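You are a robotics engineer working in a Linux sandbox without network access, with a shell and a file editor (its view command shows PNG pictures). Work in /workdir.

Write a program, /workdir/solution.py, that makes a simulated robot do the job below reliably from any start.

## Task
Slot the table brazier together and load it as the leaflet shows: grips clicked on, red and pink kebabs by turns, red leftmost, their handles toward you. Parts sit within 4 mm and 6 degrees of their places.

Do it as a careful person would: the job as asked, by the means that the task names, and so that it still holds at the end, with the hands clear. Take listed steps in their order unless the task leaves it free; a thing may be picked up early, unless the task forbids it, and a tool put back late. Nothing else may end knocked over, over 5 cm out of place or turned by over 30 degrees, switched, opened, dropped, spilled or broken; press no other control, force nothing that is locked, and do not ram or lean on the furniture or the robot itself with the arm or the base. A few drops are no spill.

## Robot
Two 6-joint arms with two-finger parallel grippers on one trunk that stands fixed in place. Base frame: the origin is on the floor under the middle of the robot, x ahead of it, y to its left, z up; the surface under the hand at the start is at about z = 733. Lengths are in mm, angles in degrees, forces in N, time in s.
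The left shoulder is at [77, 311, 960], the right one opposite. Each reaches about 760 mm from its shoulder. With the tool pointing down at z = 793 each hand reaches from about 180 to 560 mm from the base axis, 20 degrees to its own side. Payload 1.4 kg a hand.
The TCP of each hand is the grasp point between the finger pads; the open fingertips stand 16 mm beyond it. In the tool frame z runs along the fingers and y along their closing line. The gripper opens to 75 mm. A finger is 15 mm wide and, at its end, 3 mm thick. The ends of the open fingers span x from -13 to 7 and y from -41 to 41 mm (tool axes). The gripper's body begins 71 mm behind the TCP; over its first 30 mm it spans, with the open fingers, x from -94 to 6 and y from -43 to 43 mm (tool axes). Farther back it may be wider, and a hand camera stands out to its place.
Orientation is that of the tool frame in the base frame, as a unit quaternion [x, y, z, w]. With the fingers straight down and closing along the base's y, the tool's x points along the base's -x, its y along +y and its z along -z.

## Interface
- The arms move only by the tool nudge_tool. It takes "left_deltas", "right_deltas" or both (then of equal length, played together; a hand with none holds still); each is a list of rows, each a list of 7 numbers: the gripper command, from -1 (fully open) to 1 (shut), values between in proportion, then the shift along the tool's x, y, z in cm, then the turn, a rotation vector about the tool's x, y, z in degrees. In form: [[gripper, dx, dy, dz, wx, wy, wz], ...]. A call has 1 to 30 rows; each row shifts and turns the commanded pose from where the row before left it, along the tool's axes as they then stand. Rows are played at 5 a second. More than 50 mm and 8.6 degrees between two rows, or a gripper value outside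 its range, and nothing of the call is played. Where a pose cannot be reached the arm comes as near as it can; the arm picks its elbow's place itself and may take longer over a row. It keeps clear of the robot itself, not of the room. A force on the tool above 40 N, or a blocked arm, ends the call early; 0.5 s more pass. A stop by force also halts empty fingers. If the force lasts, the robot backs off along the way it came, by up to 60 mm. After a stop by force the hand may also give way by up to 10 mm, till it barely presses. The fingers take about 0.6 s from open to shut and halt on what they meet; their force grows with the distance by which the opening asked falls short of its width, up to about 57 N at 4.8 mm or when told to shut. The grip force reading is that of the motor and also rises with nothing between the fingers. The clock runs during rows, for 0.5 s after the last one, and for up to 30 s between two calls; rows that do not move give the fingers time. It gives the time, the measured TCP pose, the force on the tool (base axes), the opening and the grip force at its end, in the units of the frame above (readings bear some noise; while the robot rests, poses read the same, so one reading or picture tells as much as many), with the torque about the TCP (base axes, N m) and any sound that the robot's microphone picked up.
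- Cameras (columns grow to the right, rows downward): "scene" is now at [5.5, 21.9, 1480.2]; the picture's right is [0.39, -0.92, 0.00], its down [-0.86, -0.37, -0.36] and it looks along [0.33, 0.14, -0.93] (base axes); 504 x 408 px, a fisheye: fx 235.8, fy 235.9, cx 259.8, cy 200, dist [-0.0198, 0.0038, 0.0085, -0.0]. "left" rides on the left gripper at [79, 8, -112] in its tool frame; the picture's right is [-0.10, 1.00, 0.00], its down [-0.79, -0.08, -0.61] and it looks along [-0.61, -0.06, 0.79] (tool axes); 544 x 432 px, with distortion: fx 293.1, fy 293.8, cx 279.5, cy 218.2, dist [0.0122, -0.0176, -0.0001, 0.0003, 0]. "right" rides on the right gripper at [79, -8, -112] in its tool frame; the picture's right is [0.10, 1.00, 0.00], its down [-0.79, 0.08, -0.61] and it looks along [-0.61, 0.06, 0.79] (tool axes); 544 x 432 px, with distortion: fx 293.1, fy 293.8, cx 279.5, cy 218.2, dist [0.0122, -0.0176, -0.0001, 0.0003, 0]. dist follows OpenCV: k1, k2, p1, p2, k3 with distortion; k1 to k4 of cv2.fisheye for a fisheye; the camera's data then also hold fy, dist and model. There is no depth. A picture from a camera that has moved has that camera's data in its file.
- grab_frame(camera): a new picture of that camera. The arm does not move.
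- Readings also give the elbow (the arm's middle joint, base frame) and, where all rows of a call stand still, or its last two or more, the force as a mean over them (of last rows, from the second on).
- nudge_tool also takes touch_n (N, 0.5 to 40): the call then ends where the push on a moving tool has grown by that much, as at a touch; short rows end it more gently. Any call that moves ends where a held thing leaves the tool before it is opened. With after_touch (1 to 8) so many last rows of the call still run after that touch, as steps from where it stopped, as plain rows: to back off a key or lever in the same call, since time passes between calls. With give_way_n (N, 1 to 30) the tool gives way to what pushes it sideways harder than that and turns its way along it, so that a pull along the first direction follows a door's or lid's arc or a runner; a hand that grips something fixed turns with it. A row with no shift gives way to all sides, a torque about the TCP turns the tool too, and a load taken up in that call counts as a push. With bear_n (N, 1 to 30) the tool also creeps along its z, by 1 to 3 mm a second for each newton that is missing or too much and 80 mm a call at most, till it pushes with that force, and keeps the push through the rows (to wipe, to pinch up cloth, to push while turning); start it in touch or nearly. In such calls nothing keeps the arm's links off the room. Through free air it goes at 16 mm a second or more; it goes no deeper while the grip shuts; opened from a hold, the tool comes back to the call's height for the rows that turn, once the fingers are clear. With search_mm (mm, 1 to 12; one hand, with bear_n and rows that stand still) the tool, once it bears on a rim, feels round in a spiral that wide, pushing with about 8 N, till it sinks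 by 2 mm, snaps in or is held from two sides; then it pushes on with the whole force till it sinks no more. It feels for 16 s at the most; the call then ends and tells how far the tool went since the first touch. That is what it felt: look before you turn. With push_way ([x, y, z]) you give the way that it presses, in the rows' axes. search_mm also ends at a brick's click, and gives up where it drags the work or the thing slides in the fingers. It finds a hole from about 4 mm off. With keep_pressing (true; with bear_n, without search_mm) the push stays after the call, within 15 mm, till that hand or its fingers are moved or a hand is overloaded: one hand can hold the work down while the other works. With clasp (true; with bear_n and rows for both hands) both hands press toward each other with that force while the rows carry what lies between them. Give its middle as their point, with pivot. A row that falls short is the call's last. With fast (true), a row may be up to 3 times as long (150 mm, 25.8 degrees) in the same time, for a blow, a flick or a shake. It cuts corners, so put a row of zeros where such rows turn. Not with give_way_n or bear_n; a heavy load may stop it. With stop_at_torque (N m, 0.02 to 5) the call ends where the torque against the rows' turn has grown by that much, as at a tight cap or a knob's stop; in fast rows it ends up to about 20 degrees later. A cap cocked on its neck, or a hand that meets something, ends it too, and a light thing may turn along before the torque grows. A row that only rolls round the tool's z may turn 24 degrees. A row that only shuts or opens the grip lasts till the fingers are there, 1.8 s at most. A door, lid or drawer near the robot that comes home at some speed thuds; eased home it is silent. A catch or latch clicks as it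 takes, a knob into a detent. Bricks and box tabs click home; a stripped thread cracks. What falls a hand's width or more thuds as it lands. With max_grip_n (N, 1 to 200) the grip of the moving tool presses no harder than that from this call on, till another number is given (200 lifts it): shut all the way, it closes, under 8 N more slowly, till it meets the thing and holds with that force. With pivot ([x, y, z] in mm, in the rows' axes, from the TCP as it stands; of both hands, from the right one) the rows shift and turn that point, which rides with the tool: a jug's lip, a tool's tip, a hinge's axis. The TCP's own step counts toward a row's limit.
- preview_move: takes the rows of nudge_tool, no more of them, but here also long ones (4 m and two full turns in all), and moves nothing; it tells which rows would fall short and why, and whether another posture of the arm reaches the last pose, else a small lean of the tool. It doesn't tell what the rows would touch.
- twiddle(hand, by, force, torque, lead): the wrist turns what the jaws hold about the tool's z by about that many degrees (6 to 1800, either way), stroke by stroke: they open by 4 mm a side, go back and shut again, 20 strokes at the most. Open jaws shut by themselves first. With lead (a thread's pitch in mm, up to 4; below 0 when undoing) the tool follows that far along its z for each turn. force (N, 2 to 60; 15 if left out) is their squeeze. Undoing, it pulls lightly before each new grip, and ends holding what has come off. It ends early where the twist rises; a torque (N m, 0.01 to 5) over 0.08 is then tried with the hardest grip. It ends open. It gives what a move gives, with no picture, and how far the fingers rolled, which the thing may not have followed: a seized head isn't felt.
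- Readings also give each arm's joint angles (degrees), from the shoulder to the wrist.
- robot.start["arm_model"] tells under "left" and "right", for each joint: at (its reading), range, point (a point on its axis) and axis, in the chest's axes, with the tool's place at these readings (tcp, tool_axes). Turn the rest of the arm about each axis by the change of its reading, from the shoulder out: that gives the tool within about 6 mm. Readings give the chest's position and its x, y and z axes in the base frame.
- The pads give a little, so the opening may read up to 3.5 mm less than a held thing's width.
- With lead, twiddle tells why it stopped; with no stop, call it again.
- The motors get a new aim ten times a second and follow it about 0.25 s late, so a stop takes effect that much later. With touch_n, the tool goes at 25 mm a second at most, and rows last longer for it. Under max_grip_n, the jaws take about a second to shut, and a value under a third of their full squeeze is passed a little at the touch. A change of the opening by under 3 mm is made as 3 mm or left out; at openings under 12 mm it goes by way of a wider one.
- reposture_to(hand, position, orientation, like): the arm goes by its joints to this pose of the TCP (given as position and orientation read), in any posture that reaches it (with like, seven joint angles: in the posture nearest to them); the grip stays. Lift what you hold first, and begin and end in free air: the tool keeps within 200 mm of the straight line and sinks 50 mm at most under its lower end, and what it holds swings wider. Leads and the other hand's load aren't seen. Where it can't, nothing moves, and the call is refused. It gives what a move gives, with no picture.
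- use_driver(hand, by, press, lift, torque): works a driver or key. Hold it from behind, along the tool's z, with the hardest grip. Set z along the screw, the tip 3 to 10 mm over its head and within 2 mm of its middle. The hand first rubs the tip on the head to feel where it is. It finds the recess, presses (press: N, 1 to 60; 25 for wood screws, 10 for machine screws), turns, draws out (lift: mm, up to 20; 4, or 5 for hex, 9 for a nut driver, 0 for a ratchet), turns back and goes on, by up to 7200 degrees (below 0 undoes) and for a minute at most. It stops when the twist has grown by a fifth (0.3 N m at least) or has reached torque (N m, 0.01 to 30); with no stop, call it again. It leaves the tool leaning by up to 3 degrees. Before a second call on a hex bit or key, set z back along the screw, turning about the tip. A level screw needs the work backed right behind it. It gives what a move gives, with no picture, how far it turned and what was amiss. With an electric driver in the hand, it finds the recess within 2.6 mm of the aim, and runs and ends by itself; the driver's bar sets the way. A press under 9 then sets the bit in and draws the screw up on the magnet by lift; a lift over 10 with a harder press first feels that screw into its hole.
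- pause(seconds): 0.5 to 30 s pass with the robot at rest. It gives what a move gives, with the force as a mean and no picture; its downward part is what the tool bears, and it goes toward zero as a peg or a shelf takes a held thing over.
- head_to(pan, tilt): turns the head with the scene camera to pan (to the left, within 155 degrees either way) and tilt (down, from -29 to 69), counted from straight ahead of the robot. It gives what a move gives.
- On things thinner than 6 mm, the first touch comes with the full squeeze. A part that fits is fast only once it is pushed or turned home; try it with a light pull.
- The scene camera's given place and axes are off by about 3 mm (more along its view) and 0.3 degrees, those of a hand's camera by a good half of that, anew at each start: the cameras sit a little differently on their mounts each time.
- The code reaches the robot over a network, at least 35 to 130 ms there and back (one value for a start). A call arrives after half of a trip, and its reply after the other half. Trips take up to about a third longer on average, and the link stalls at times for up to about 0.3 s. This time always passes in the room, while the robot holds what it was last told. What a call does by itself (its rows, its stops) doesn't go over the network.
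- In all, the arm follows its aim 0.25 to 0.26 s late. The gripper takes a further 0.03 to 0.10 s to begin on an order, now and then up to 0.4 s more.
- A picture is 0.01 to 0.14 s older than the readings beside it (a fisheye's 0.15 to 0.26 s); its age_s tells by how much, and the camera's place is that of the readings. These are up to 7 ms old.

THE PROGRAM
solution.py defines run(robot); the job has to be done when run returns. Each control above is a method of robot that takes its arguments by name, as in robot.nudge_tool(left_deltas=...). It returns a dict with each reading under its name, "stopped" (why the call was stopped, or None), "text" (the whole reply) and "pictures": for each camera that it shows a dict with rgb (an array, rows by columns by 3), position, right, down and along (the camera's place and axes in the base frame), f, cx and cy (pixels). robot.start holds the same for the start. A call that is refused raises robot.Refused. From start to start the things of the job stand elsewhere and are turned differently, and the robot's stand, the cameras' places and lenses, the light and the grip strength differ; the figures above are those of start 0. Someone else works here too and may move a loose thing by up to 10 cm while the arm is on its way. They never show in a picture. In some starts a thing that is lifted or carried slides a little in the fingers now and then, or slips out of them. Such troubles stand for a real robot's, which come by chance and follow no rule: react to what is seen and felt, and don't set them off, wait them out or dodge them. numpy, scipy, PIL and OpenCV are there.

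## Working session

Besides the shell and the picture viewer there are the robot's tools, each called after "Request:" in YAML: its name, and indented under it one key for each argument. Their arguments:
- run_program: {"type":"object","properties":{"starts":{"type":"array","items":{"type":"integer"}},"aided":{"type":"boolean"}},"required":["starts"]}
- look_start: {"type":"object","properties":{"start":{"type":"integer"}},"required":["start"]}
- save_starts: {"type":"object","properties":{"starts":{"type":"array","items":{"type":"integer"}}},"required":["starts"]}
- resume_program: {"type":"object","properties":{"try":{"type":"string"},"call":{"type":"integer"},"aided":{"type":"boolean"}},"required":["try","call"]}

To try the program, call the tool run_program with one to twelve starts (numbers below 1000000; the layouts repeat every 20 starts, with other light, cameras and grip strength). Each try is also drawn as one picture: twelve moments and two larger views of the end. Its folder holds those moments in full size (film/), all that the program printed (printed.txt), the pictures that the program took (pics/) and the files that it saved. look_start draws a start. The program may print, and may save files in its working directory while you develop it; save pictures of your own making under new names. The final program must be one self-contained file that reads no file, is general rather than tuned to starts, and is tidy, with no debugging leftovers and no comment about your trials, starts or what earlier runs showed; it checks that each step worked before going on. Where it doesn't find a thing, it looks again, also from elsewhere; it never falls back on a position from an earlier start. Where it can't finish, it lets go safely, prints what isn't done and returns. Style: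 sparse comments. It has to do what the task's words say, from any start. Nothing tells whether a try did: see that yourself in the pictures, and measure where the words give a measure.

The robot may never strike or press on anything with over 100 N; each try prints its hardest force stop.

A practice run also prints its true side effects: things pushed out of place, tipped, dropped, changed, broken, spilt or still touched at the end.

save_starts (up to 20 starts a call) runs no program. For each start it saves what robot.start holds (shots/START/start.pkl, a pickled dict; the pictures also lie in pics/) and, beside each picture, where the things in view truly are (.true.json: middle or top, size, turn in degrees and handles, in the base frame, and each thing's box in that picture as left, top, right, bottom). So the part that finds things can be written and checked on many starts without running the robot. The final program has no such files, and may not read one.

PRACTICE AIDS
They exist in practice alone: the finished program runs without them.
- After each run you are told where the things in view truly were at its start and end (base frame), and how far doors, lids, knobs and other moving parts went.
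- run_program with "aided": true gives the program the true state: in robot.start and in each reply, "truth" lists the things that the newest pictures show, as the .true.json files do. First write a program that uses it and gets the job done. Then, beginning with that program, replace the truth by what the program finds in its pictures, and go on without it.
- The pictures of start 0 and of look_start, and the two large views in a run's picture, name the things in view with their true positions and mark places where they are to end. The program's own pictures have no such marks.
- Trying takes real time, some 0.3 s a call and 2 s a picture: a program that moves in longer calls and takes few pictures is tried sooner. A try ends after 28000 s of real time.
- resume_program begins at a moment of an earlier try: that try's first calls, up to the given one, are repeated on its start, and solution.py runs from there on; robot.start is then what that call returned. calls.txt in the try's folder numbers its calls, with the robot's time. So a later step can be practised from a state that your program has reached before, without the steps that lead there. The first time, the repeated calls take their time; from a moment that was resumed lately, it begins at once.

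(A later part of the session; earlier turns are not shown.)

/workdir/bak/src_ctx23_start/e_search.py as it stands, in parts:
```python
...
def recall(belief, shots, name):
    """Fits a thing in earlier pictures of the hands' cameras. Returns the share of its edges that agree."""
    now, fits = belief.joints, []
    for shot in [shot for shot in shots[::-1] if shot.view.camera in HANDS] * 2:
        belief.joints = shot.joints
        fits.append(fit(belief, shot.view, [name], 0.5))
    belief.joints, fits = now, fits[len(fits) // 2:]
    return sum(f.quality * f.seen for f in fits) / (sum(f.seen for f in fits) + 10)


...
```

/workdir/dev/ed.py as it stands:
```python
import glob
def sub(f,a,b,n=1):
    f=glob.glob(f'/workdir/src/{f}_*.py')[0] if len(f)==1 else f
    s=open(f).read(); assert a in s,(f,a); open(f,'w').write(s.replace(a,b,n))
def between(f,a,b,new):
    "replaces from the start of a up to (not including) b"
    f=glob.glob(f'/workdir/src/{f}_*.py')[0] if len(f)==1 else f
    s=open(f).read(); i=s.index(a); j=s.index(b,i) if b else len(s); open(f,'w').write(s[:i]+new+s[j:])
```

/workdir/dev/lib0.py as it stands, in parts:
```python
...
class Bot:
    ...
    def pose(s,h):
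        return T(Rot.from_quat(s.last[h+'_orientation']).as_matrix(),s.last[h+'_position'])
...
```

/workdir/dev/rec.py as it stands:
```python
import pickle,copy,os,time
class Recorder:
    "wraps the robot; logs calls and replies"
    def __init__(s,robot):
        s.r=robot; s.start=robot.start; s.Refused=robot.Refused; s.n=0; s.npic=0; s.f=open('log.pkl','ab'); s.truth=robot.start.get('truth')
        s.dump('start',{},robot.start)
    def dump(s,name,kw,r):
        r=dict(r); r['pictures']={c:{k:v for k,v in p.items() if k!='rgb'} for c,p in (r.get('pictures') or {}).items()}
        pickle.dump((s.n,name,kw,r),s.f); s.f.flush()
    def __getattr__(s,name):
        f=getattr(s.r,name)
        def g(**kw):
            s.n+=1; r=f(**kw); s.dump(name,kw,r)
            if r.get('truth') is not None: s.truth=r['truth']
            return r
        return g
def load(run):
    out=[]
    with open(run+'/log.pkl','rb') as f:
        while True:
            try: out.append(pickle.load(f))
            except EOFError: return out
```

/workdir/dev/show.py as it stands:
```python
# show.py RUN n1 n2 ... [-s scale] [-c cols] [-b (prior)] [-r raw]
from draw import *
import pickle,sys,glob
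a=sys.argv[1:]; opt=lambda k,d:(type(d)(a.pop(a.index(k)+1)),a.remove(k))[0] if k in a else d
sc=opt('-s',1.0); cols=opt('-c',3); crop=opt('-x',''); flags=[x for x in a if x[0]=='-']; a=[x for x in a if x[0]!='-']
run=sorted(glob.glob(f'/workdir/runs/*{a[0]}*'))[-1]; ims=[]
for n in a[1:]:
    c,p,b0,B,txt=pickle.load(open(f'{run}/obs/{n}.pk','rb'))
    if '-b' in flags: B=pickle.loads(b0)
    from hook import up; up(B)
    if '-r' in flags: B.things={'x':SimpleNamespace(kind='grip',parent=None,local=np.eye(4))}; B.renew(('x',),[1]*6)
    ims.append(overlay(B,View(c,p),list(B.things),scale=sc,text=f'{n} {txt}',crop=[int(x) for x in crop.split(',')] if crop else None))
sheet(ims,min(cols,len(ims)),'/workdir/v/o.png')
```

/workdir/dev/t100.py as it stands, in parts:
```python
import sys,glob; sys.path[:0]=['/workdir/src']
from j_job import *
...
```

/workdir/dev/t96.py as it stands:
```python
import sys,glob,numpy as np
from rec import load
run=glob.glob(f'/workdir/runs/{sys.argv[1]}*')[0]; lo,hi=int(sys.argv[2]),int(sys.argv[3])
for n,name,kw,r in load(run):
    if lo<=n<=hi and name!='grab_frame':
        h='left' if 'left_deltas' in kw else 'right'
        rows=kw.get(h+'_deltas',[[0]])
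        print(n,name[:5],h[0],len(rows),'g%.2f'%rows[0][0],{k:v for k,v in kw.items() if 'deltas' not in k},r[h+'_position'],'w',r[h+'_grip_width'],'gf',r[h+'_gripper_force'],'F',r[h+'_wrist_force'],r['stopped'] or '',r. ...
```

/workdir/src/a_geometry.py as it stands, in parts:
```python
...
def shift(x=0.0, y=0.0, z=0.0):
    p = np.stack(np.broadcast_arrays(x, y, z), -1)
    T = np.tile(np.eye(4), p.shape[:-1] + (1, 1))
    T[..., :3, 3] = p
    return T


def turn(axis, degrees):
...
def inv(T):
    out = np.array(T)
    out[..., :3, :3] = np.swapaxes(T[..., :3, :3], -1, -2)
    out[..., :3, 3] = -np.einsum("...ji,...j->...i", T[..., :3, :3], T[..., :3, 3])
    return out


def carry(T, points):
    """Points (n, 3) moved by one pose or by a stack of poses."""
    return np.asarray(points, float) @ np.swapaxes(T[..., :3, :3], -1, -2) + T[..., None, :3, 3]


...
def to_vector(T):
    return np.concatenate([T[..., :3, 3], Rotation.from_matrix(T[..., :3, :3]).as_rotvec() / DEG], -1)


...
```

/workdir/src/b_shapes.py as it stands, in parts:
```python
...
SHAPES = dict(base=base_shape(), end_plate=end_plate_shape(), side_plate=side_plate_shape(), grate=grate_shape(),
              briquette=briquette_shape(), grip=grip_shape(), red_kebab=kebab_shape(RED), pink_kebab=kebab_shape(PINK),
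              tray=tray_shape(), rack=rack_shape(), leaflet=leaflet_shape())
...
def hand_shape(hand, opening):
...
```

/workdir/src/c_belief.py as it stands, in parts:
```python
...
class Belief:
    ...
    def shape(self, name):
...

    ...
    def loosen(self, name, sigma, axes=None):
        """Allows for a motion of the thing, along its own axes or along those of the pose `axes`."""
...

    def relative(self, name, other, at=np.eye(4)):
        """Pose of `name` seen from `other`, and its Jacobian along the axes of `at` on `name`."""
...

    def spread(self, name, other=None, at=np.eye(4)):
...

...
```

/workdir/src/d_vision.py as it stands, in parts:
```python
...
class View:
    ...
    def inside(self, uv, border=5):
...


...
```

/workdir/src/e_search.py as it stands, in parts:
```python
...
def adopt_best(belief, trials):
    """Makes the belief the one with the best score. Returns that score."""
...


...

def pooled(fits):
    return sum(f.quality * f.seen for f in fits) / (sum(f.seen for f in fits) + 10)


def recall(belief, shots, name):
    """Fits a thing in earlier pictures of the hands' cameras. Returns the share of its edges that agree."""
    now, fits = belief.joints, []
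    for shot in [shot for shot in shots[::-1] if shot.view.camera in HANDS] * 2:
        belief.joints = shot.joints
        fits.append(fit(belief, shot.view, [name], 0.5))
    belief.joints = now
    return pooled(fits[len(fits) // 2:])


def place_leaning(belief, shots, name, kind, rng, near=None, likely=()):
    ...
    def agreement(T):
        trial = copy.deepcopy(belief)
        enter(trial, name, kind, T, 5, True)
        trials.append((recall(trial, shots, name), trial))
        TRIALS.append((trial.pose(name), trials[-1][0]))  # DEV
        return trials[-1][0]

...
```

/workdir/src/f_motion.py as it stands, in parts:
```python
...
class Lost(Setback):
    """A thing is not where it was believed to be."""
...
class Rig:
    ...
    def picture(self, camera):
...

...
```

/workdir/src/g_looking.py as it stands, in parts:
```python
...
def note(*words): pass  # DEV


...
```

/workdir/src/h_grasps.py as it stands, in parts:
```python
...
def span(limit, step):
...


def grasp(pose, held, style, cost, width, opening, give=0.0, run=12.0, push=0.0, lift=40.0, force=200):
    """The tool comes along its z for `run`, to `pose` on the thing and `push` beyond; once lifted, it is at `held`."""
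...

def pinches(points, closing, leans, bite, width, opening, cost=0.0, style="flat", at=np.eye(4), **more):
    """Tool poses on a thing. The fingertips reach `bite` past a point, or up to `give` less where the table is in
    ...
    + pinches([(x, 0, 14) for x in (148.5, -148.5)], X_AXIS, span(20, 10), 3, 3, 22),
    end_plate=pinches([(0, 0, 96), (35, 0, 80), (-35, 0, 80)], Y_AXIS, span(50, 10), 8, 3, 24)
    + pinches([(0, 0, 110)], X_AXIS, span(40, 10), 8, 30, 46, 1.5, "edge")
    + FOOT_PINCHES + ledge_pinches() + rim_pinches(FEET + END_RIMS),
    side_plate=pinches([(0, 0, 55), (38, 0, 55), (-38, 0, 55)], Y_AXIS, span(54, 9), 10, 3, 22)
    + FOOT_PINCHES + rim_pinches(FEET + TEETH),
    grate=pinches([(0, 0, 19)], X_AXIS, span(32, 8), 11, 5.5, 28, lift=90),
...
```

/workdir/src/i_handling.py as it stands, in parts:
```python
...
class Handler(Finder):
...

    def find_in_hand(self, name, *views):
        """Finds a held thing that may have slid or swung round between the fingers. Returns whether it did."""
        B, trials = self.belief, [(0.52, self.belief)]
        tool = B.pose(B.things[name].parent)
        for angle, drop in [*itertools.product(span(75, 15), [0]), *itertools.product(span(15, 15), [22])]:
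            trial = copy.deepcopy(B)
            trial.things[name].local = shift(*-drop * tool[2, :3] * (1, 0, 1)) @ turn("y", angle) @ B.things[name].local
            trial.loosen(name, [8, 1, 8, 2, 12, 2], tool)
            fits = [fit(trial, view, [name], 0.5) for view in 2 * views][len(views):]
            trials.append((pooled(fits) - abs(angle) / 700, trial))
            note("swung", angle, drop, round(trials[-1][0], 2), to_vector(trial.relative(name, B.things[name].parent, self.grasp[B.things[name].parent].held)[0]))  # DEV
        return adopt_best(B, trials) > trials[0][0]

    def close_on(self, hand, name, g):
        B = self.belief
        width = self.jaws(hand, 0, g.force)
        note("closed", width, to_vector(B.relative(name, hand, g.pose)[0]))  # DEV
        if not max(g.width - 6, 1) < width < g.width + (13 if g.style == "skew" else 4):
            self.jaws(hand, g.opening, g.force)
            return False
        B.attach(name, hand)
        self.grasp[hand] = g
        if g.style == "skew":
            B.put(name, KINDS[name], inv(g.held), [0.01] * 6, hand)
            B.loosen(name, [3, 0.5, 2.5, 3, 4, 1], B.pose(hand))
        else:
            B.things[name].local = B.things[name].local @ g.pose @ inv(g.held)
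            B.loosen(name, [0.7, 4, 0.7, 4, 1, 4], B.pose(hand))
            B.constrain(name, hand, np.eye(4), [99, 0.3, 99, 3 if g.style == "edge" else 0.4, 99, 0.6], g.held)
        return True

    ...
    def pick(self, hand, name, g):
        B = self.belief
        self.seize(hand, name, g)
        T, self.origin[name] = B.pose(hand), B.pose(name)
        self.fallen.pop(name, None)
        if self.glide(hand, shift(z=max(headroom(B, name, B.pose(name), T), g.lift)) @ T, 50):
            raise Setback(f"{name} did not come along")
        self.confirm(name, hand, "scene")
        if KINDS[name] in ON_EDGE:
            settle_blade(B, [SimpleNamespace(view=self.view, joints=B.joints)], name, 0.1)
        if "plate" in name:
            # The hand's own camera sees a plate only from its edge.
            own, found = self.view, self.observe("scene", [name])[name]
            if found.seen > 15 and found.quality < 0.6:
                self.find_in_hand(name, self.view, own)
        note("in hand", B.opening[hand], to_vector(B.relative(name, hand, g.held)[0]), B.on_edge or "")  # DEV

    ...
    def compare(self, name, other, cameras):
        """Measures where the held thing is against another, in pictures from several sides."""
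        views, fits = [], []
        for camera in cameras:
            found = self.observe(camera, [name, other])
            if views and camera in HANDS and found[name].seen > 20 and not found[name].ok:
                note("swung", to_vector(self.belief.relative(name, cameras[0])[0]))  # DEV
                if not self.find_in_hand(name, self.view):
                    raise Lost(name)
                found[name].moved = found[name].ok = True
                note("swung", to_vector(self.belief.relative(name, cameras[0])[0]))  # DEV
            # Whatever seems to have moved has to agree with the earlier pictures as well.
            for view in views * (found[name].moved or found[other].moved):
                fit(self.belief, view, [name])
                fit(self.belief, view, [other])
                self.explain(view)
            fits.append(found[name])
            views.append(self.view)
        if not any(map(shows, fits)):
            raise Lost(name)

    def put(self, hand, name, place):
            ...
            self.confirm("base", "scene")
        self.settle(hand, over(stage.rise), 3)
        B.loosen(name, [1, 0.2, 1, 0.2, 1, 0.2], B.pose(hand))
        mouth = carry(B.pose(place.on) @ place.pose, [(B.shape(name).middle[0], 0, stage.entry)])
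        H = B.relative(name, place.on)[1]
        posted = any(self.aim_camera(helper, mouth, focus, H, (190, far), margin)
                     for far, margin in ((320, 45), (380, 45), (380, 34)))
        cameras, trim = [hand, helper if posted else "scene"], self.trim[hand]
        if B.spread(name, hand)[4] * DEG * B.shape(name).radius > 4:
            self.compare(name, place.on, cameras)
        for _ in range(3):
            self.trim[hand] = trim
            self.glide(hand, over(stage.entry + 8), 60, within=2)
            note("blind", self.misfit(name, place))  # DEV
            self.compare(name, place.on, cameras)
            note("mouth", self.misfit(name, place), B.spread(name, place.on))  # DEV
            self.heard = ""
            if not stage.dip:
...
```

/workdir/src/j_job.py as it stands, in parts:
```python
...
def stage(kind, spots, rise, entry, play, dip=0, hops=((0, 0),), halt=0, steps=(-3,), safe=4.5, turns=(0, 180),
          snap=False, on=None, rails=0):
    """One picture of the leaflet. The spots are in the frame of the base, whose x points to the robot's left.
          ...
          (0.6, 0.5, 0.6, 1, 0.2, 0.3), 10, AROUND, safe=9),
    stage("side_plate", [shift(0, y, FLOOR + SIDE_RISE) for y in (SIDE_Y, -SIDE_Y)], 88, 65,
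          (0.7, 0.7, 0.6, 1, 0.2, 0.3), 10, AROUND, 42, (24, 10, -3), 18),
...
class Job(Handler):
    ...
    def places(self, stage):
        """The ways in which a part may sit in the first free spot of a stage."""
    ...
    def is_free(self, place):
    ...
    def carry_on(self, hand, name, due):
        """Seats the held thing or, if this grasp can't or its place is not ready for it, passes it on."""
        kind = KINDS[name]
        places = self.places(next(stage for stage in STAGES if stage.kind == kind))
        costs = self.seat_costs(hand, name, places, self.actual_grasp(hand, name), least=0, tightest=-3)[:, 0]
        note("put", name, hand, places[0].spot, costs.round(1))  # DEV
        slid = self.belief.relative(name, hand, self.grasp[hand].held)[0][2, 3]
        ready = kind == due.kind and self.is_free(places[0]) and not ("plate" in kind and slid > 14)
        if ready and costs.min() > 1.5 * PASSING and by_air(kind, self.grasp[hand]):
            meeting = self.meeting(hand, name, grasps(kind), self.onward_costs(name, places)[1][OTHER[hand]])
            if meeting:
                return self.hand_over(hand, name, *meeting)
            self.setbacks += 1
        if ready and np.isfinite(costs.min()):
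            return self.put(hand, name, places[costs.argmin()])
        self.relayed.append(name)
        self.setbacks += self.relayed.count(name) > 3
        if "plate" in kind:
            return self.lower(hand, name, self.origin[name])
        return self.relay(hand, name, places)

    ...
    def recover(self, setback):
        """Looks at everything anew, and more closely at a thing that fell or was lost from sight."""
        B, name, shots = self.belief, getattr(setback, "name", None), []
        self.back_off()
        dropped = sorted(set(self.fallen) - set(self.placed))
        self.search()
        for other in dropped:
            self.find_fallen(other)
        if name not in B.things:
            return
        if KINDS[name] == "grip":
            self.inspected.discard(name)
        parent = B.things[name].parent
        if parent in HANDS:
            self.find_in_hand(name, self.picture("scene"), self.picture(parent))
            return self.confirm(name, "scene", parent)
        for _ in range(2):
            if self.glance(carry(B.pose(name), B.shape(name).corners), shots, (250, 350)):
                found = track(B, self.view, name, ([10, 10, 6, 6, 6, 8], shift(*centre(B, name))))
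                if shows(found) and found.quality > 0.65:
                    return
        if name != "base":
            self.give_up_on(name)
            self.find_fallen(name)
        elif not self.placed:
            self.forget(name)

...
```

View /workdir/v/o.png

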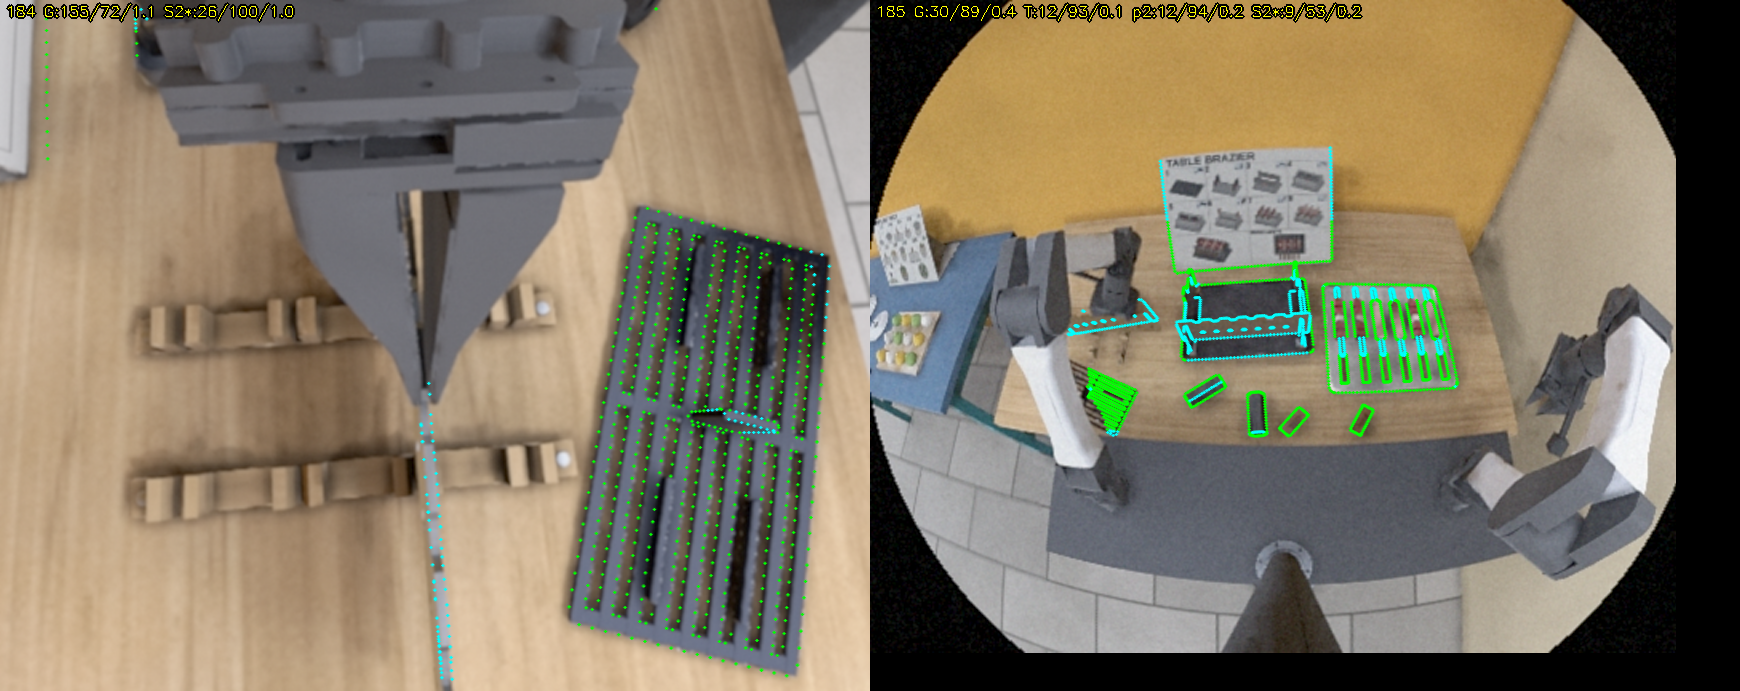

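```bash
cd /workdir/dev; cat > t101.py <<'EOF'
import sys,glob,re,os,numpy as np
rows={}
for run in sorted(glob.glob('/workdir/runs/0[4-7]*')):
    if not os.path.exists(run+'/dev.log'): continue
    num=lambda l:[float(x) for x in re.findall(r'-?\d+\.\d*',l)]
    ih=None; name=None
    for l in open(run+'/dev.log'):
        w=l.split()
        if re.match(r'  \[(\d+)',l): o=l
        if not w: continue
        if w[0]=='choose': name=w[2].strip("')"); style=w[3]
        if w[:2]==['in','hand'] and name: ih=num(l); oo=o
        if w[0]=='CHECKPOINT' and ih:
            sh={'end_':'E','side':'S','grat':'G','briq':'Q','grip':'g','red_':'r','pink':'p'}[name[:4]]+(name[-1] if name[-1].isdigit() else '')
            e=re.findall(sh+r':(\d+)',l)
            if e and style!='skew': rows.setdefault(name.rstrip('123'),[]).append((int(e[0]),run[14:]+oo.split()[0],re.findall(r'\*:\S+',oo),ih))
            ih=None; name=None
for k,v in rows.items():
    v.sort(reverse=True); print(k,len(v),'median',np.median([r[0] for r in v]))
    for r in v[:4]: print('    ',*r)
    if 'plate' in k:
        for r in v[4:]:
            if np.abs(r[3][1:7]).max()>2.5 or abs(r[3][4])>0.7: print('       ',*r)
EOF
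python3 t101.py
```

```text
end_plate 104 median 4.0
     22 059_start223[69] ['*:40/58/2.6'] [2.6, -1.0, 0.2, 5.0, 0.3, 10.7, -1.1]
     14 040_start37[115] ['*:43/86/3.4'] [4.4, -2.0, 0.6, 7.7, -0.1, -1.2, -0.2]
     11 062_start230[65] ['*:36/94/1.0'] [2.7, -1.6, -0.0, 2.8, -0.2, 0.1, 0.0]
     10 062_start230[90] ['*:36/95/0.7'] [2.7, -0.3, -0.1, 0.9, -0.0, 0.1, 0.2]
        9 068_start302[71] ['*:35/92/1.3'] [2.9, -2.8, -0.0, -0.5, 0.0, 0.0, 0.1]
        9 040_start38[109] ['*:32/89/3.2'] [2.5, -0.9, -0.2, 7.6, -1.2, 2.2, 0.8]
        8 040_start37[214] ['*:41/96/1.8'] [4.8, -2.3, 0.5, 1.9, -1.3, -3.1, -0.4]
        6 055_start210[64] ['*:34/79/4.5'] [2.8, 3.8, 0.1, 17.5, -0.0, 2.9, 0.4]
        5 053_start65[91] ['*:64/87/1.4'] [29.6, -2.0, -0.0, -3.4, -0.0, -0.6, 0.2]
        4 064_start234[69] ['*:34/88/0.6'] [2.7, -0.4, -0.1, 2.9, 0.0, 0.4, -0.0]
        4 044_start30[92] ['*:37/94/1.0'] [2.8, -1.8, -0.2, -2.7, -0.2, -0.3, 0.0]
        3 078_start405[85] ['*:64/84/1.9'] [29.6, 0.0, 0.0, -3.5, 0.1, -0.8, -0.0]
        3 054_start88[72] ['*:36/83/1.6'] [2.8, -1.6, -0.0, -3.2, -0.2, -0.8, 0.1]
        3 043_start31[85] ['*:34/89/0.6'] [2.9, -0.8, -0.1, -3.6, 0.0, -0.1, 0.1]
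        2 052_start107[135] ['*:42/94/1.9'] [2.9, -3.4, -0.1, -2.9, -0.1, 0.1, 0.0]
side_plate 183 median 4.0
     50 054_start71[266] ['*:38/81/1.9'] [2.7, 0.8, 0.2, 0.9, -0.1, -1.8, 0.5]
     48 054_start71[350] ['*:34/61/0.9'] [2.7, -0.2, 0.2, -1.4, 0.1, -0.2, 0.1]
     47 054_start71[219] ['*:35/100/4.9'] [3.0, 4.7, -0.2, 5.0, 2.4, -7.4, 0.1]
     35 054_start71[179] ['*:37/76/1.5'] [2.7, -1.1, 0.2, 3.7, 0.1, -0.5, 0.2]
        24 078_start417[183] ['*:33/96/4.4'] [2.9, -4.3, 0.6, 3.2, 1.9, -10.9, 0.7]
        24 044_start76[195] ['*:39/76/4.1'] [2.5, -6.2, 1.9, 0.9, -0.1, 5.3, 1.1]
        14 055_start211[206] ['*:38/81/2.1'] [2.9, -6.5, 0.3, 3.3, -0.2, 0.0, 0.6]
        11 055_start217[158] ['*:38/90/1.9'] [2.9, -0.5, 0.3, -2.9, -0.8, -0.3, 0.3]
        9 064_start233[182] ['*:36/77/1.6'] [3.0, 3.2, -0.4, -0.2, -0.1, 1.1, -0.3]
        8 052_start109[255] ['*:35/88/0.6'] [3.0, -0.7, 0.1, -3.3, -0.2, -0.4, -0.0]
        6 078_start417[151] ['*:40/88/2.0'] [2.9, 1.4, 0.2, -3.2, -0.9, 1.2, 0.4]
        6 078_start413[167] ['*:36/90/2.9'] [2.9, 0.9, -0.2, -0.0, 1.1, 0.1, 0.4]
        5 044_start21[199] ['*:43/87/0.5'] [2.7, 1.1, 0.1, -2.6, -0.0, 0.2, 0.1]
        4 064_start234[120] ['*:39/87/2.0'] [2.7, 0.5, 0.2, -2.3, -0.9, 1.5, 0.4]
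        4 046_start54[121] ['*:40/93/2.5'] [2.9, 0.1, 0.3, -2.5, -1.1, 0.9, 0.5]
        3 055_start214[143] ['*:36/90/2.2'] [2.8, -0.3, 0.2, -0.1, -0.8, -0.1, 0.5]
        3 052_start102[143] ['*:39/79/1.0'] [2.9, 3.0, 0.1, -0.3, -0.2, 0.0, 0.2]
        2 052_start107[186] ['*:44/83/1.9'] [2.9, 0.6, 0.3, 0.0, -0.8, -0.4, 0.3]
grate 91 median 4.0
     14 064_start239[319] ['*:225/89/1.2'] [5.7, 2.0, -0.2, -0.9, -0.1, 0.3, 0.1]
     13 064_start239[279] ['*:223/91/1.0'] [5.7, 0.0, -0.0, -0.4, 0.2, 0.1, 0.4]
     13 055_start217[222] ['*:236/90/0.6'] [5.9, -1.0, -0.0, -0.3, -0.1, -0.3, 0.1]
     11 064_start239[243] ['*:241/84/0.5'] [5.7, 1.3, -0.1, -0.1, 0.0, -0.2, -0.0]
briquette 241 median 4.0
     12 055_start217[291] ['*:25/89/1.3'] [35.5, -1.0, 0.0, 0.4, 0.1, 0.5, 0.2]
     12 055_start217[274] ['*:25/89/1.0'] [35.3, -0.3, -0.0, -1.2, -0.6, -0.5, -0.2]
     12 055_start217[251] ['*:29/95/0.9'] [35.3, -0.0, -0.0, 1.0, -0.2, 0.0, -0.0]
     11 062_start230[209] ['*:29/99/0.4'] [35.4, 0.7, -0.0, 0.3, -0.4, 0.0, -0.0]
grip 185 median 4.0
     12 055_start217[397] ['*:14/94/1.4'] [59.1, -0.0, 0.1, -0.7, -0.0, 0.7, 0.1]
     12 055_start217[359] ['*:15/96/0.4'] [12.3, -0.7, -0.1, -1.1, 0.1, 0.0, 0.0]
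     12 055_start217[325] ['*:14/78/0.8'] [59.1, -0.5, 0.0, -0.5, 0.0, 0.4, -0.1]
     11 062_start230[267] ['*:13/94/1.0'] [59.0, -0.3, -0.0, -1.0, -0.0, 1.4, 0.2]
red_kebab 219 median 5.0
     15 068_start311[402] ['*:11/84/2.9'] [15.1, -2.0, -0.0, -2.6, -0.0, 1.0, -0.1]
     13 055_start217[494] ['*:16/98/0.8'] [14.8, 1.7, -0.0, -0.2, 0.0, 0.2, 0.0]
     12 078_start415[490] ['*:12/100/1.2'] [14.9, 0.1, -0.1, 0.1, 0.0, -0.3, 0.0]
     12 055_start217[471] ['*:15/100/0.6'] [14.8, 1.0, -0.0, -0.8, 0.0, 0.2, -0.1]
pink_kebab 234 median 6.0
     19 055_start214[393] ['*:20/60/2.5'] [21.8, -1.6, 0.1, 5.5, -0.2, -17.7, 1.0]
     17 046_start50[519] ['*:22/59/1.6'] [21.1, -2.5, 0.1, 1.0, 1.7, 11.1, 0.5]
     16 064_start237[620] ['*:24/69/1.1'] [23.2, -0.4, -0.1, -3.3, -1.4, 6.8, -0.4]
     14 078_start402[425] ['*:29/92/2.1'] [22.6, 1.9, 0.3, 5.1, -0.9, -2.2, 0.9]
```

```bash
cd /workdir/dev; sed -n 238,264p ../src/b_shapes.py; grep -n -A16 "^def side_plate_shape" ../src/b_shapes.py;  grep -n -A14 "^def end_plate_shape" ../src/b_shapes.py; grep -n "TAB_TOP" ../src/b_shapes.py | head -2; cat > t102.py <<'EOF'
import sys; sys.path[:0]=['/workdir/src']
from j_job import *
for kind,zs,bite,leans in (('side_plate',(55,47,40,35),10,span(54,9)),('end_plate',(96,88,80),8,span(50,10))):
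  for z in zs:
    out=[]
    for lean,g in zip(leans,np.array(pinches([(0,0,z)],Y_AXIS,leans,bite,3,22),GRASP).view(np.recarray)):
        hand, own = hand_shape("left", g.opening), carry(inv(g.pose), SHAPES[kind].skin)
        out.append(f"{lean}:{min(inside(hand, own[own[:, 2] < -67]).min(initial=99),99):.0f}")
    print(kind,z,*out)
EOF
python3 t102.py; cd ..; grep -h "choose.*side_plate" runs/0{55,59,64,68,78}*/dev.log | sed -E 's/ +/ /g; s/side_plate[12]//' | awk '{NF--; print}' | sort | uniq -c | sort -rn | head -12;  grep -h "choose.*end_plate" runs/0{55,59,64,68,78}*/dev.log | sed -E 's/ +/ /g; s/end_plate[12]//' | awk '{NF--; print}' | sort | uniq -c | sort -rn | head -8
```

```text
# Corners of the finger on the +y side, with its pad at y = 0.
FINGER_OUTER = np.array([[6.4, 2.2, 16], [6.2, 6.9, -9.7], [7.3, 18.5, -41.5], [7.8, 22.1, -51.7]])
FINGER_BACK = np.array([[-5.2, 0, 15.8], [-17.6, 0, 1.6], [-33.4, 1.2, -14.5]])


@functools.lru_cache(maxsize=200)
def hand_shape(hand, opening):
    s = Shape()
    for a in (1, -1):
        def moved(points):
            return (np.array(points, float) + (0, opening / 2, 0)) * (1, a, 1)
        s.solid(moved([(x, y, z) for z, thick, back in ((16, 3, -5.5), (-10, 6.5, -33))
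                       for x in (6.5, back) for y in (0, thick)]), DARK)
        s.solid(moved([(x, y, z) for z, thick, back in ((-10, 6.5, -33), (-53, 23, -80))
                       for x in (6.5, back) for y in (0, thick)]), DARK)
        s.solid(moved(list(itertools.product((-94, 6.5), (-35 if a == SIDE[hand] else 2, 23), (-70, -53)))), DARK)
        for p, q in zip(FINGER_OUTER, FINGER_OUTER[1:]):
            s.line(*moved([p, q]), ((1, 0, 0), (0, a, 0.2)), DARK)
        for p, q in zip(FINGER_BACK, FINGER_BACK[1:]):
            s.line(*moved([p, q]), ((0, -a, 0), (-0.7, 0, 0.7)), DARK)
    s.block((-94, 10), (-43, 43), (-82, -68), DARK)
    s.block((-94, -73), (-20, 20), (-103, -82), DARK)
    s.solid([(x, y, z) for x, y in circle(31, 8, -44) for z in (-195, -82)], DARK)
    s.body = len(s.solids)
    s.block((73, 99), (8 * SIDE[hand] - 13, 8 * SIDE[hand] + 13), (-132, -106), DARK)
    s.block((-15, 73), (-8, 8), (-145, -125), DARK)
    return s.finish(10)
143:def side_plate_shape():
144-    s = Shape()
145-    half = [(117, 0), (120, 3), (120, 30), (124, 30), (124, 3), (127, 0), (140, 0), (140, 71), (136, 75)]
146-    for x in NOTCHES[:2:-1]:
147-        half += [(x + 9, 75), (x + 6, NOTCH), (x - 6, NOTCH), (x - 9, 75)]
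148-    s.prism(mirrored(half), (-1.5, 1.5), ANY, UPRIGHT)
149-    for x, _, z in HOLES:
150-        s.prism(circle(4.5, 8, x, z)[::-1], (-1.5, 1.5), ANY, UPRIGHT)
151-    for xs, zs in [((-120, 120), (0, 30)), ((124, 140), (0, 30)), ((-140, -124), (0, 30)), ((-140, 140), (30, NOTCH))]:
152-        s.block(xs, (-1.5, 1.5), zs, ANY)
153-    for a, b in zip((-148,) + NOTCHES, NOTCHES + (148,)):
154-        s.block((a + 8, b - 8), (-1.5, 1.5), (NOTCH, 75), ANY)
155-    return s.finish()
156-
157-
158-def grate_shape():
159-    s = Shape()
132:def end_plate_shape():
133-    s = Shape()
134-    s.prism(mirrored([(90, 0), (90, 91), (86, 95), (70, 95), (67, 92), (67, 60), (63, 60), (63, 92), (60, 95),
135-                      (15, 95), (15, 121), (11, TAB_TOP)]), (-1.5, 1.5), DARK, UPRIGHT)
136-    for xs, zs in [((-90, 90), (0, 60)), ((-63, 63), (60, 95)), ((67, 90), (60, 95)), ((-90, -67), (60, 95)),
137-                   ((-15, 15), (95, TAB_TOP))]:
138-        s.block(xs, (-1.5, 1.5), zs, DARK)
139-    s.block((-45, 45), (-16, 16), (LEDGE - 4, LEDGE), DARK, edges=True)
140-    return s.finish()
141-
142-
143-def side_plate_shape():
144-    s = Shape()
145-    half = [(117, 0), (120, 3), (120, 30), (124, 30), (124, 3), (127, 0), (140, 0), (140, 71), (136, 75)]
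146-    for x in NOTCHES[:2:-1]:
110:FLOOR, END_X, SIDE_Y, LEDGE, TAB_TOP, SIDE_RISE, NOTCH = 9.0, 122.0, 65.0, 35.0, 125.0, 30.0, 67.0
135:                      (15, 95), (15, 121), (11, TAB_TOP)]), (-1.5, 1.5), DARK, UPRIGHT)
side_plate 55 -54:-3 -45:-1 -36:14 -27:31 -18:99 -9:99 0:99 9:99 18:99 27:13 36:-6 45:-9 54:-15
side_plate 47 -54:-2 -45:-6 -36:7 -27:23 -18:99 -9:99 0:99 9:99 18:99 27:-2 36:-6 45:-11 54:-21
side_plate 40 -54:-3 -45:-6 -36:1 -27:17 -18:35 -9:99 0:99 9:99 18:15 27:-6 36:-7 45:-16 54:-26
side_plate 35 -54:-6 -45:-3 -36:-3 -27:13 -18:31 -9:99 0:99 9:99 18:18 27:-6 36:-8 45:-20 54:-27
end_plate 96 -50:99 -40:99 -30:99 -20:99 -10:99 0:99 10:99 20:99 30:99 40:99 50:99
end_plate 88 -50:99 -40:99 -30:99 -20:99 -10:99 0:99 10:99 20:99 30:99 40:99 50:99
end_plate 80 -50:35 -40:99 -30:99 -20:99 -10:99 0:99 10:99 20:99 30:99 40:99 50:-3
     34 choose ('left', '') flat [ 0.9 0. 60.9 179.4 0. -14.1]
     11 choose ('left', '') flat [ 3.5 0. 59.9 171.2 0. -55.6]
     10 choose ('left', '') flat [ 2.7 0. 60.3 -0. -153. -0. ]
      7 choose ('left', '') flat [ 1.9 0. 60.7 177.8 0. -28.2]
      5 choose ('left', '') flat [ 39.9 0. 60.7 -0. -162. -0. ]
      4 choose ('left', '') flat [ 40.7 0. 60.3 175. 0. -42. ]
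      4 choose ('left', '') flat [ 38.9 0. 60.9 -0. -171. -0. ]
      3 choose ('left', '') flat [-40.7 0. 60.3 175. 0. 42. ]
      3 choose ('left', '') flat [ -2.7 0. 60.3 0. 153. 0. ]
      3 choose ('left', '') flat [ -0.9 0. 60.9 179.4 0. 14.1]
      2 choose ('left', '') flat [-40.7 0. 60.3 0. 153. 0. ]
      2 choose ('left', '') flat [ 1.9 0. 60.7 -0. -162. -0. ]
     12 choose ('left', '') flat [ 1.4 0. 103.9 179.3 0. -15.7]
      7 choose ('left', '') flat [ 2.7 0. 103.5 177.3 0. -31.3]
      7 choose ('left', '') edge [ 0. -4. 116.9 -110.4 110.4 29.6]
      5 choose ('left', '') flat [ 0. 0. 104. 0. 180. 0.]
      4 choose ('left', '') skew [-79.3 4.4 95.8 149. -6.8 26.3]
      4 choose ('left', '') skew [-3.4 21.7 29.7 74.5 12.8 9.8]
      4 choose ('left', '') skew [ 0. 22. 27.2 65. 0. 0. ]
      4 choose ('left', '') skew [ 0. 19.1 32.2 85. 0. 0. ]
```

```bash
cd /workdir/dev; python3 - <<'EOF'
from ed import *
between('i','''    def find_in_hand(self, name, *views):''','''    def close_on(''','''    def find_in_hand(self, name, view, least=0.5):
        """Finds a held thing that may have slid or swung round between the fingers. Returns whether it did."""
        B, trials = self.belief, [(least, self.belief)]
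        tool = B.pose(B.things[name].parent)
        for angle, drop in [*itertools.product(span(75, 15), [0]), *itertools.product(span(15, 15), [18, 36])]:
            trial = copy.deepcopy(B)
            trial.things[name].local = shift(*-drop * tool[2, :3] * (1, 0, 1)) @ turn("y", angle) @ B.things[name].local
            trial.loosen(name, [8, 1, 8, 3, 12, 3], tool)
            trials.append((recall(trial, [SimpleNamespace(view=view, joints=B.joints)], name) - abs(angle) / 700, trial))
            note("swung", angle, drop, round(trials[-1][0], 2), to_vector(trial.relative(name, B.things[name].parent, self.grasp[B.things[name].parent].held)[0]))  # DEV
        return adopt_best(B, trials) > least

''')
sub('e','''    belief.joints = now
    return pooled(fits[len(fits) // 2:])
''','''    belief.joints, fits = now, fits[len(fits) // 2:]
    return sum(f.quality * f.seen for f in fits) / (sum(f.seen for f in fits) + 10)
''')
sub('e','''def pooled(fits):
    return sum(f.quality * f.seen for f in fits) / (sum(f.seen for f in fits) + 10)


''','')
sub('j','''self.find_in_hand(name, self.picture("scene"), self.picture(parent))''','''self.find_in_hand(name, self.picture(parent))''')
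between('i','''        if "plate" in name:
            # The hand's own''','''        note("in hand",''','')
sub('j','''        slid = self.belief.relative(name, hand, self.grasp[hand].held)[0][2, 3]
        ready = kind == due.kind and self.is_free(places[0]) and not ("plate" in kind and slid > 14)
''','''        ready = kind == due.kind and self.is_free(places[0])
''')
between('i','''            if views and camera in HANDS and found[name].seen > 20''','''            # Whatever seems''','''            part = found[name]
            if views and camera in HANDS and part.seen > 20 and part.quality < 0.66:
                if self.find_in_hand(name, self.view, max(part.quality, 0.5)):
                    part.moved = part.ok = True
                if not part.ok:
                    raise Lost(name)
''')
sub('i','(found[name].moved or found[other].moved)','(part.moved or found[other].moved)')
sub('i','fits.append(found[name])','fits.append(part)')
sub('i','''        if B.spread(name, hand)[4] * DEG * B.shape(name).radius > 4:
''','''        if stage.kind == "side_plate":
            # The hand's own camera sees it only from its edge, and would not show how it has slid.
''')
sub('i','''        B, trials = self.belief, [(least, self.belief)]
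        tool = B.pose(B.things[name].parent)
''','''        B, trials = self.belief, [(least, self.belief)]
        tool, shots = B.pose(B.things[name].parent), [SimpleNamespace(view=view, joints=B.joints)]
''')
sub('i','recall(trial, [SimpleNamespace(view=view, joints=B.joints)], name)','recall(trial, shots, name)')
sub('h','''    end_plate=pinches([(0, 0, 96), (35, 0, 80), (-35, 0, 80)], Y_AXIS, span(50, 10), 8, 3, 24)
''','''    end_plate=pinches([(0, 0, 84), (0, 0, 96), (35, 0, 72), (-35, 0, 72)], Y_AXIS, span(50, 10), 8, 3, 24)
''')
sub('h','''    side_plate=pinches([(0, 0, 55), (38, 0, 55), (-38, 0, 55)], Y_AXIS, span(54, 9), 10, 3, 22)
''','''    side_plate=[row for z, cost in ((42, 0), (55, 0.8)) for row in pinches(
        [(0, 0, z), (38, 0, z), (-38, 0, z)], Y_AXIS, span(54, 9), 10, 3, 22, cost)]
''')
sub('j','''for y in (SIDE_Y, -SIDE_Y)], 88, 65,''','''for y in (SIDE_Y, -SIDE_Y)], 96, 65,''')
EOF
sed -n '/^def reach_cost/,/^def floor_room/p' ../src/j_job.py | head -8; cat m20.sh; sed -n 1,60p mock.py | head -80
```

```text
def reach_cost(belief, bases):
    """How awkward the hardest seats are for each pose of the base, by grasps in which their parts can come."""
    bases, total = bases @ turn("z", 180 * (heading(bases) < 0)), 0
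    for stage, spot in ((STAGES[1], 1), (STAGES[2], 0), (STAGES[5], 0), (STAGES[6], 0)):
        choices, names, best = grasps(stage.kind), belief.named(stage.kind), 8
        plain = choices.cost == 0
        for hand, angle in itertools.product(HANDS, stage.turns):
            usable = np.full(plain.sum(), stage.kind == "side_plate" or not names)
(OMP_NUM_THREADS=1 timeout 550 python3 t9.py 0 1 2 3 4 5 6 7 8 9 > /tmp/a.txt 2>&1 &  OMP_NUM_THREADS=1 timeout 550 python3 t9.py 10 11 12 13 14 15 16 17 18 19 > /tmp/b.txt 2>&1; wait); cat /tmp/a.txt /tmp/b.txt | cut -c1-200
# kinematic stand-in for the robot: rows are played exactly, pictures are not looked at
from hook import *
import hook,re
def truths():
    D={}
    for l in open('/workdir/truths.txt'):
        if l.startswith('---'): cur=int(l.split()[1]); D[cur]=[]; continue
        m=re.match(r'\s+(.*?) \[(.*?)\] \[(.*?)\] (\S+) (\S+)',l)
        D[cur].append(dict(name=m[1],centre=eval(m[2]),size=eval(m[3]),yaw=float(m[4]),tilt=float(m[5])))
    return D
class Mock:
    Refused=RuntimeError
    def __init__(s,start):
        s.start=pickle.load(open(f'/workdir/shots/{start}/start.pkl','rb')); s.n=0; s.rows=0
        s.T={h:tool_of(s.start,h) for h in HANDS}; s.w={h:75. for h in HANDS}; s.width=lambda h:0
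    def reply(s):
        r=dict(stopped=None,text='',clock=s.rows/5)
        for h in HANDS:
            r.update({h+'_position':s.T[h][:3,3].copy(),h+'_orientation':Rotation.from_matrix(s.T[h][:3,:3]).as_quat(),h+'_grip_width':s.w[h],h+'_wrist_force':[0,0,0],h+'_gripper_force':0})
        return r
    def nudge_tool(s,**kw):
        s.n+=1
        for h in HANDS:
            for r in kw.get(h+'_deltas',[]):
                v=np.array(r[1:])*(10,10,10,1,1,1); assert norm(v[:3])<=50 and norm(v[3:])<=8.6,v
                s.T[h]=s.T[h]@from_vector(v); s.w[h]=max((1-r[0])*37.5,s.width(h)); s.rows+=1
        return s.reply()
    def head_to(s,**kw): s.n+=1; return s.reply()
    def pause(s,**kw): s.n+=1; return s.reply()
```

```bash
cd /workdir/dev; bash m20.sh
```

```text
0 [477.   61.7] 2 L_L0 LR1 L0 L1 L0 L0 L1 RL0 RL1 R0 R1 R2 R0 R1 R2  calls 331 pics 115 28s
1 [467.2 -65.8] 0 R_R_R_R_L0 LR1 L0 L1 L0 L0 R1 R0 LR1 R0 R1 R2 R0 R1 R2  calls 357 pics 121 52s
2 [463.9  14. ] 9 R_L0 LR1 L0 L1 L_L0 L0 R1 R0 LR1 R0 R1 R2 R0 R1 R2  calls 332 pics 115 28s
3 [489.1  75.7] 10 L_L0 LR1 L0 L1 L0 L0 L1 RL0 R_LR1 R0 R1 R2 R0 R1 R2  calls 333 pics 119 27s
4 [480.8  82.4] 4 R_L0 LR1 L0 L1 L0 L0 L1 R_RL0 R_LR1 L0 R1 R2 R0 R1 R2  calls 369 pics 123 37s
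5 [466.8   4.9] 9 L_L0 LR1 L0 L1 L0 L0 R1 RL0 RL_R1 R0 R1 R2 R0 R1 R2  calls 325 pics 119 26s
6 [482.6  82.8] 4 L_L0 LR1 L0 L1 L0 L0 L1 RL0 RL1 L0 R1 R2 R0 R1 R2  calls 317 pics 115 24s
7 [469.2 121.4] 12 L_L_L0 L1 L0 L1 L0 L0 L_L1 L_RL0 R_LR1 L0 R1 R2 R0 R1 R2  calls 377 pics 125 52s
8 [479.8   0.5] 12 R_L0 LR1 L0 L1 L0 L0 R1 RL0 LR1 R0 R1 R2 R0 R1 R2  calls 319 pics 115 25s
9 [491.4  61.6] 12 R_L_R_L0 LR1 L0 L1 L0 L0 L_L1 RL0 R_LR1 R0 R1 R2 R0 R1 R2  calls 400 pics 129 74s
10 [463.5  87.9] 2 L_L0 L1 L0 L1 L0 L0 L1 RL0 LR1 L0 R1 R2 R0 R1 R2  calls 314 pics 111 26s
11 [487.3  93.6] 10 L_L_L0 LR1 L0 L1 L0 L0 L1 L0 LR1 R0 R1 R2 R0 R1 R2  calls 331 pics 115 37s
12 [425.9  25.1] 12 L_L_L0 LR1 L0 L1 L_L0 L0 L_R1 RL0 R_LR1 R0 R1 R2 R0 R1 R2  calls 371 pics 129 55s
13 [483.8  76.2] 4 L_L0 LR1 L0 L1 L0 L0 L1 L0 R_LR1 R0 R1 R2 R0 R1 R2  calls 321 pics 115 30s
14 [498.3  95.4] 12 L_L0 L1 L0 L1 L0 L0 L1 L0 RL1 L0 R1 R2 R0 R1 R2  calls 284 pics 107 20s
15 [492.4  60. ] 13 L_L_L_L0 LR1 L0 L1 L0 L0 L1 RL0 R1 R0 R1 R2 R0 R1 R2  calls 361 pics 115 27s
16 [491.4  64.7] 11 R_L_LRL0 LR1 L0 L1 L0 L0 L1 L0 R1 R0 R1 R2 R0 R1 R2  calls 349 pics 119 39s
17 [491.  90.] 4 LRL0 LR1 L0 L1 L0 L0 L1 L_RL0 R_LR1 L0 R1 R2 R0 R1 R2  calls 382 pics 129 36s
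18 [476.   10.3] 10 L_R_L_L_L_L0 LR1 L0 L1 L0 L0 R1 R0 LR1 R0 R1 R2 R0 R1 R2  calls 385 pics 125 78s
19 [479.8  57.4] 2 R_L_L0 LR1 L0 L1 L0 L0 R_L1 RL0 R1 R0 R1 R2 R0 R1 R2  calls 366 pics 119 57s
```

```bash
cd /workdir/dev; cat t9.py | head -40; python3 t96.py 078_start401 612 640; python3 show.py 078_start401 606 613 630 -s 1.1 -c 3
```

```text
# whole job on the kinematic mock
from mock import *
import i_handling,j_job
from j_job import *
i_handling.settle_blade=lambda *a:None
D=truths(); V='-v' in sys.argv
class Fake(Job):
    def observe(s,c,focus=(),extra=3): s.pics+=1; return {n:SimpleNamespace(ok=True,moved=False,seen=99,quality=1,step=0) for n in focus}
    def close_on(s,hand,name,g):
        s.robot.w[hand]=g.width; s.asked[hand]=g.width; s.grasp[hand]=g; s.belief.put(name,s.belief.things[name].kind,inv(g.held),[.1]*6,hand); s.story+=hand[0].upper(); return True
    def lead(s,hand,j): return j*0
    def aim_camera(s,*a,**k): return False
    view=None
    def check(s): pass
    def press(s,h): return True
    def let_go(s,hand,name,parent=None,resting=True):
        Job.let_go(s,hand,name,parent,resting)
        if parent: s.belief.things[name].local=s.belief.relative(s._place.on,'base')[0]@s._place.pose; s.story+=f'{s._place.spot[1]} '
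        else: s.story+='_'
    def put(s,hand,name,place): s._place=place; Job.put(s,hand,name,place)
if V: i_handling.note=j_job.note=lambda *a:print('>>',*a) if a[0] in('choose','put','relay','slide') else None
for s in [int(a) for a in sys.argv[1:] if a[0]!='-']:
    R=Fake(Mock(s)); B=R.belief; truth_things(B,D[s]); R.pics=0; R.story=''; t=time.time(); R.calibrated=set(HANDS); R.inspected=set(B.things)
    try:
        for k in HANDS: R.park(k)
        for k in range(70):
            if R.step(): break
        else: R.story+='LOOP'
    except Exception as e:
        R.story+=f' !!{e!r}'
        if V:
            from t12 import why
            P=next(filter(None,map(R.places,STAGES))); k=P[0].stage.kind
            for h in HANDS:
                for n in R.at_hand(k):
                    if not B.things[n].parent: print('pick',n); why(B,h,n,B.pose(n),grasps_at(h,k,B.pose(n)),top=3)
                for p in P: print('seat'); why(B,h,n,B.pose('base')@p.pose,grasps(k),p.stage.rise,4)
    print(s,B.pose('base')[:2,3],round(wrap(heading(B.pose('base'))-90,180)),R.story,f'calls {R.robot.n} pics {R.pics} {time.time()-t:.0f}s',flush=True)
614 nudge r 3 g1.00 {} [408.8, -165.8, 854.7] w 21.0 gf 13.0 F [0.9, 1.5, 1.4] stopped in row 3 (right hand): the force on the tool passed its limit at 40 N (the readings are from after the stop); the commanded pose is now the measured one 
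615 pause r 1 g0.00 {'seconds': 1.5} [408.3, -164.6, 854.2] w 19.0 gf 4.8 F [1.7, 0.3, 7.9]  
616 nudge r 9 g1.00 {} [406.6, -164.2, 899.6] w 19.0 gf 5.5 F [0.4, -1.0, -4.6]  
617 nudge l 26 g-1.00 {} [137.3, 416.9, 1005.8] w 75.0 gf 0.1 F [2.3, 0.6, 1.6]  
618 nudge r 19 g1.00 {} [206.9, -414.9, 1015.9] w 19.0 gf 5.4 F [-0.9, 0.8, -4.3]  
619 head_ r 1 g0.00 {'pan': 0, 'tilt': 58} [207.0, -414.9, 1015.9] w 19.0 gf 5.7 F [-1.0, 2.6, -3.6]  
621 head_ r 1 g0.00 {'pan': 0, 'tilt': 58} [207.1, -415.0, 1016.1] w 19.0 gf 5.3 F [-0.6, 1.2, -3.2]  
623 head_ r 1 g0.00 {'pan': 0, 'tilt': 58} [207.2, -415.0, 1016.2] w 19.0 gf 5.2 F [-0.8, -0.1, -1.9]  
625 head_ r 1 g0.00 {'pan': 0, 'tilt': 58} [207.2, -415.0, 1016.2] w 19.0 gf 5.6 F [-1.2, 0.4, -2.2]  
627 head_ r 1 g0.00 {'pan': 0, 'tilt': 58} [207.2, -415.0, 1016.2] w 19.0 gf 5.9 F [0.4, 0.0, -0.7]  
629 nudge r 23 g1.00 {} [411.7, -157.6, 889.8] w 19.0 gf 5.1 F [0.6, -0.3, 2.6]  
631 nudge r 20 g1.00 {} [247.3, -435.4, 1017.1] w 19.0 gf 5.8 F [0.2, -0.7, -3.1]  
```

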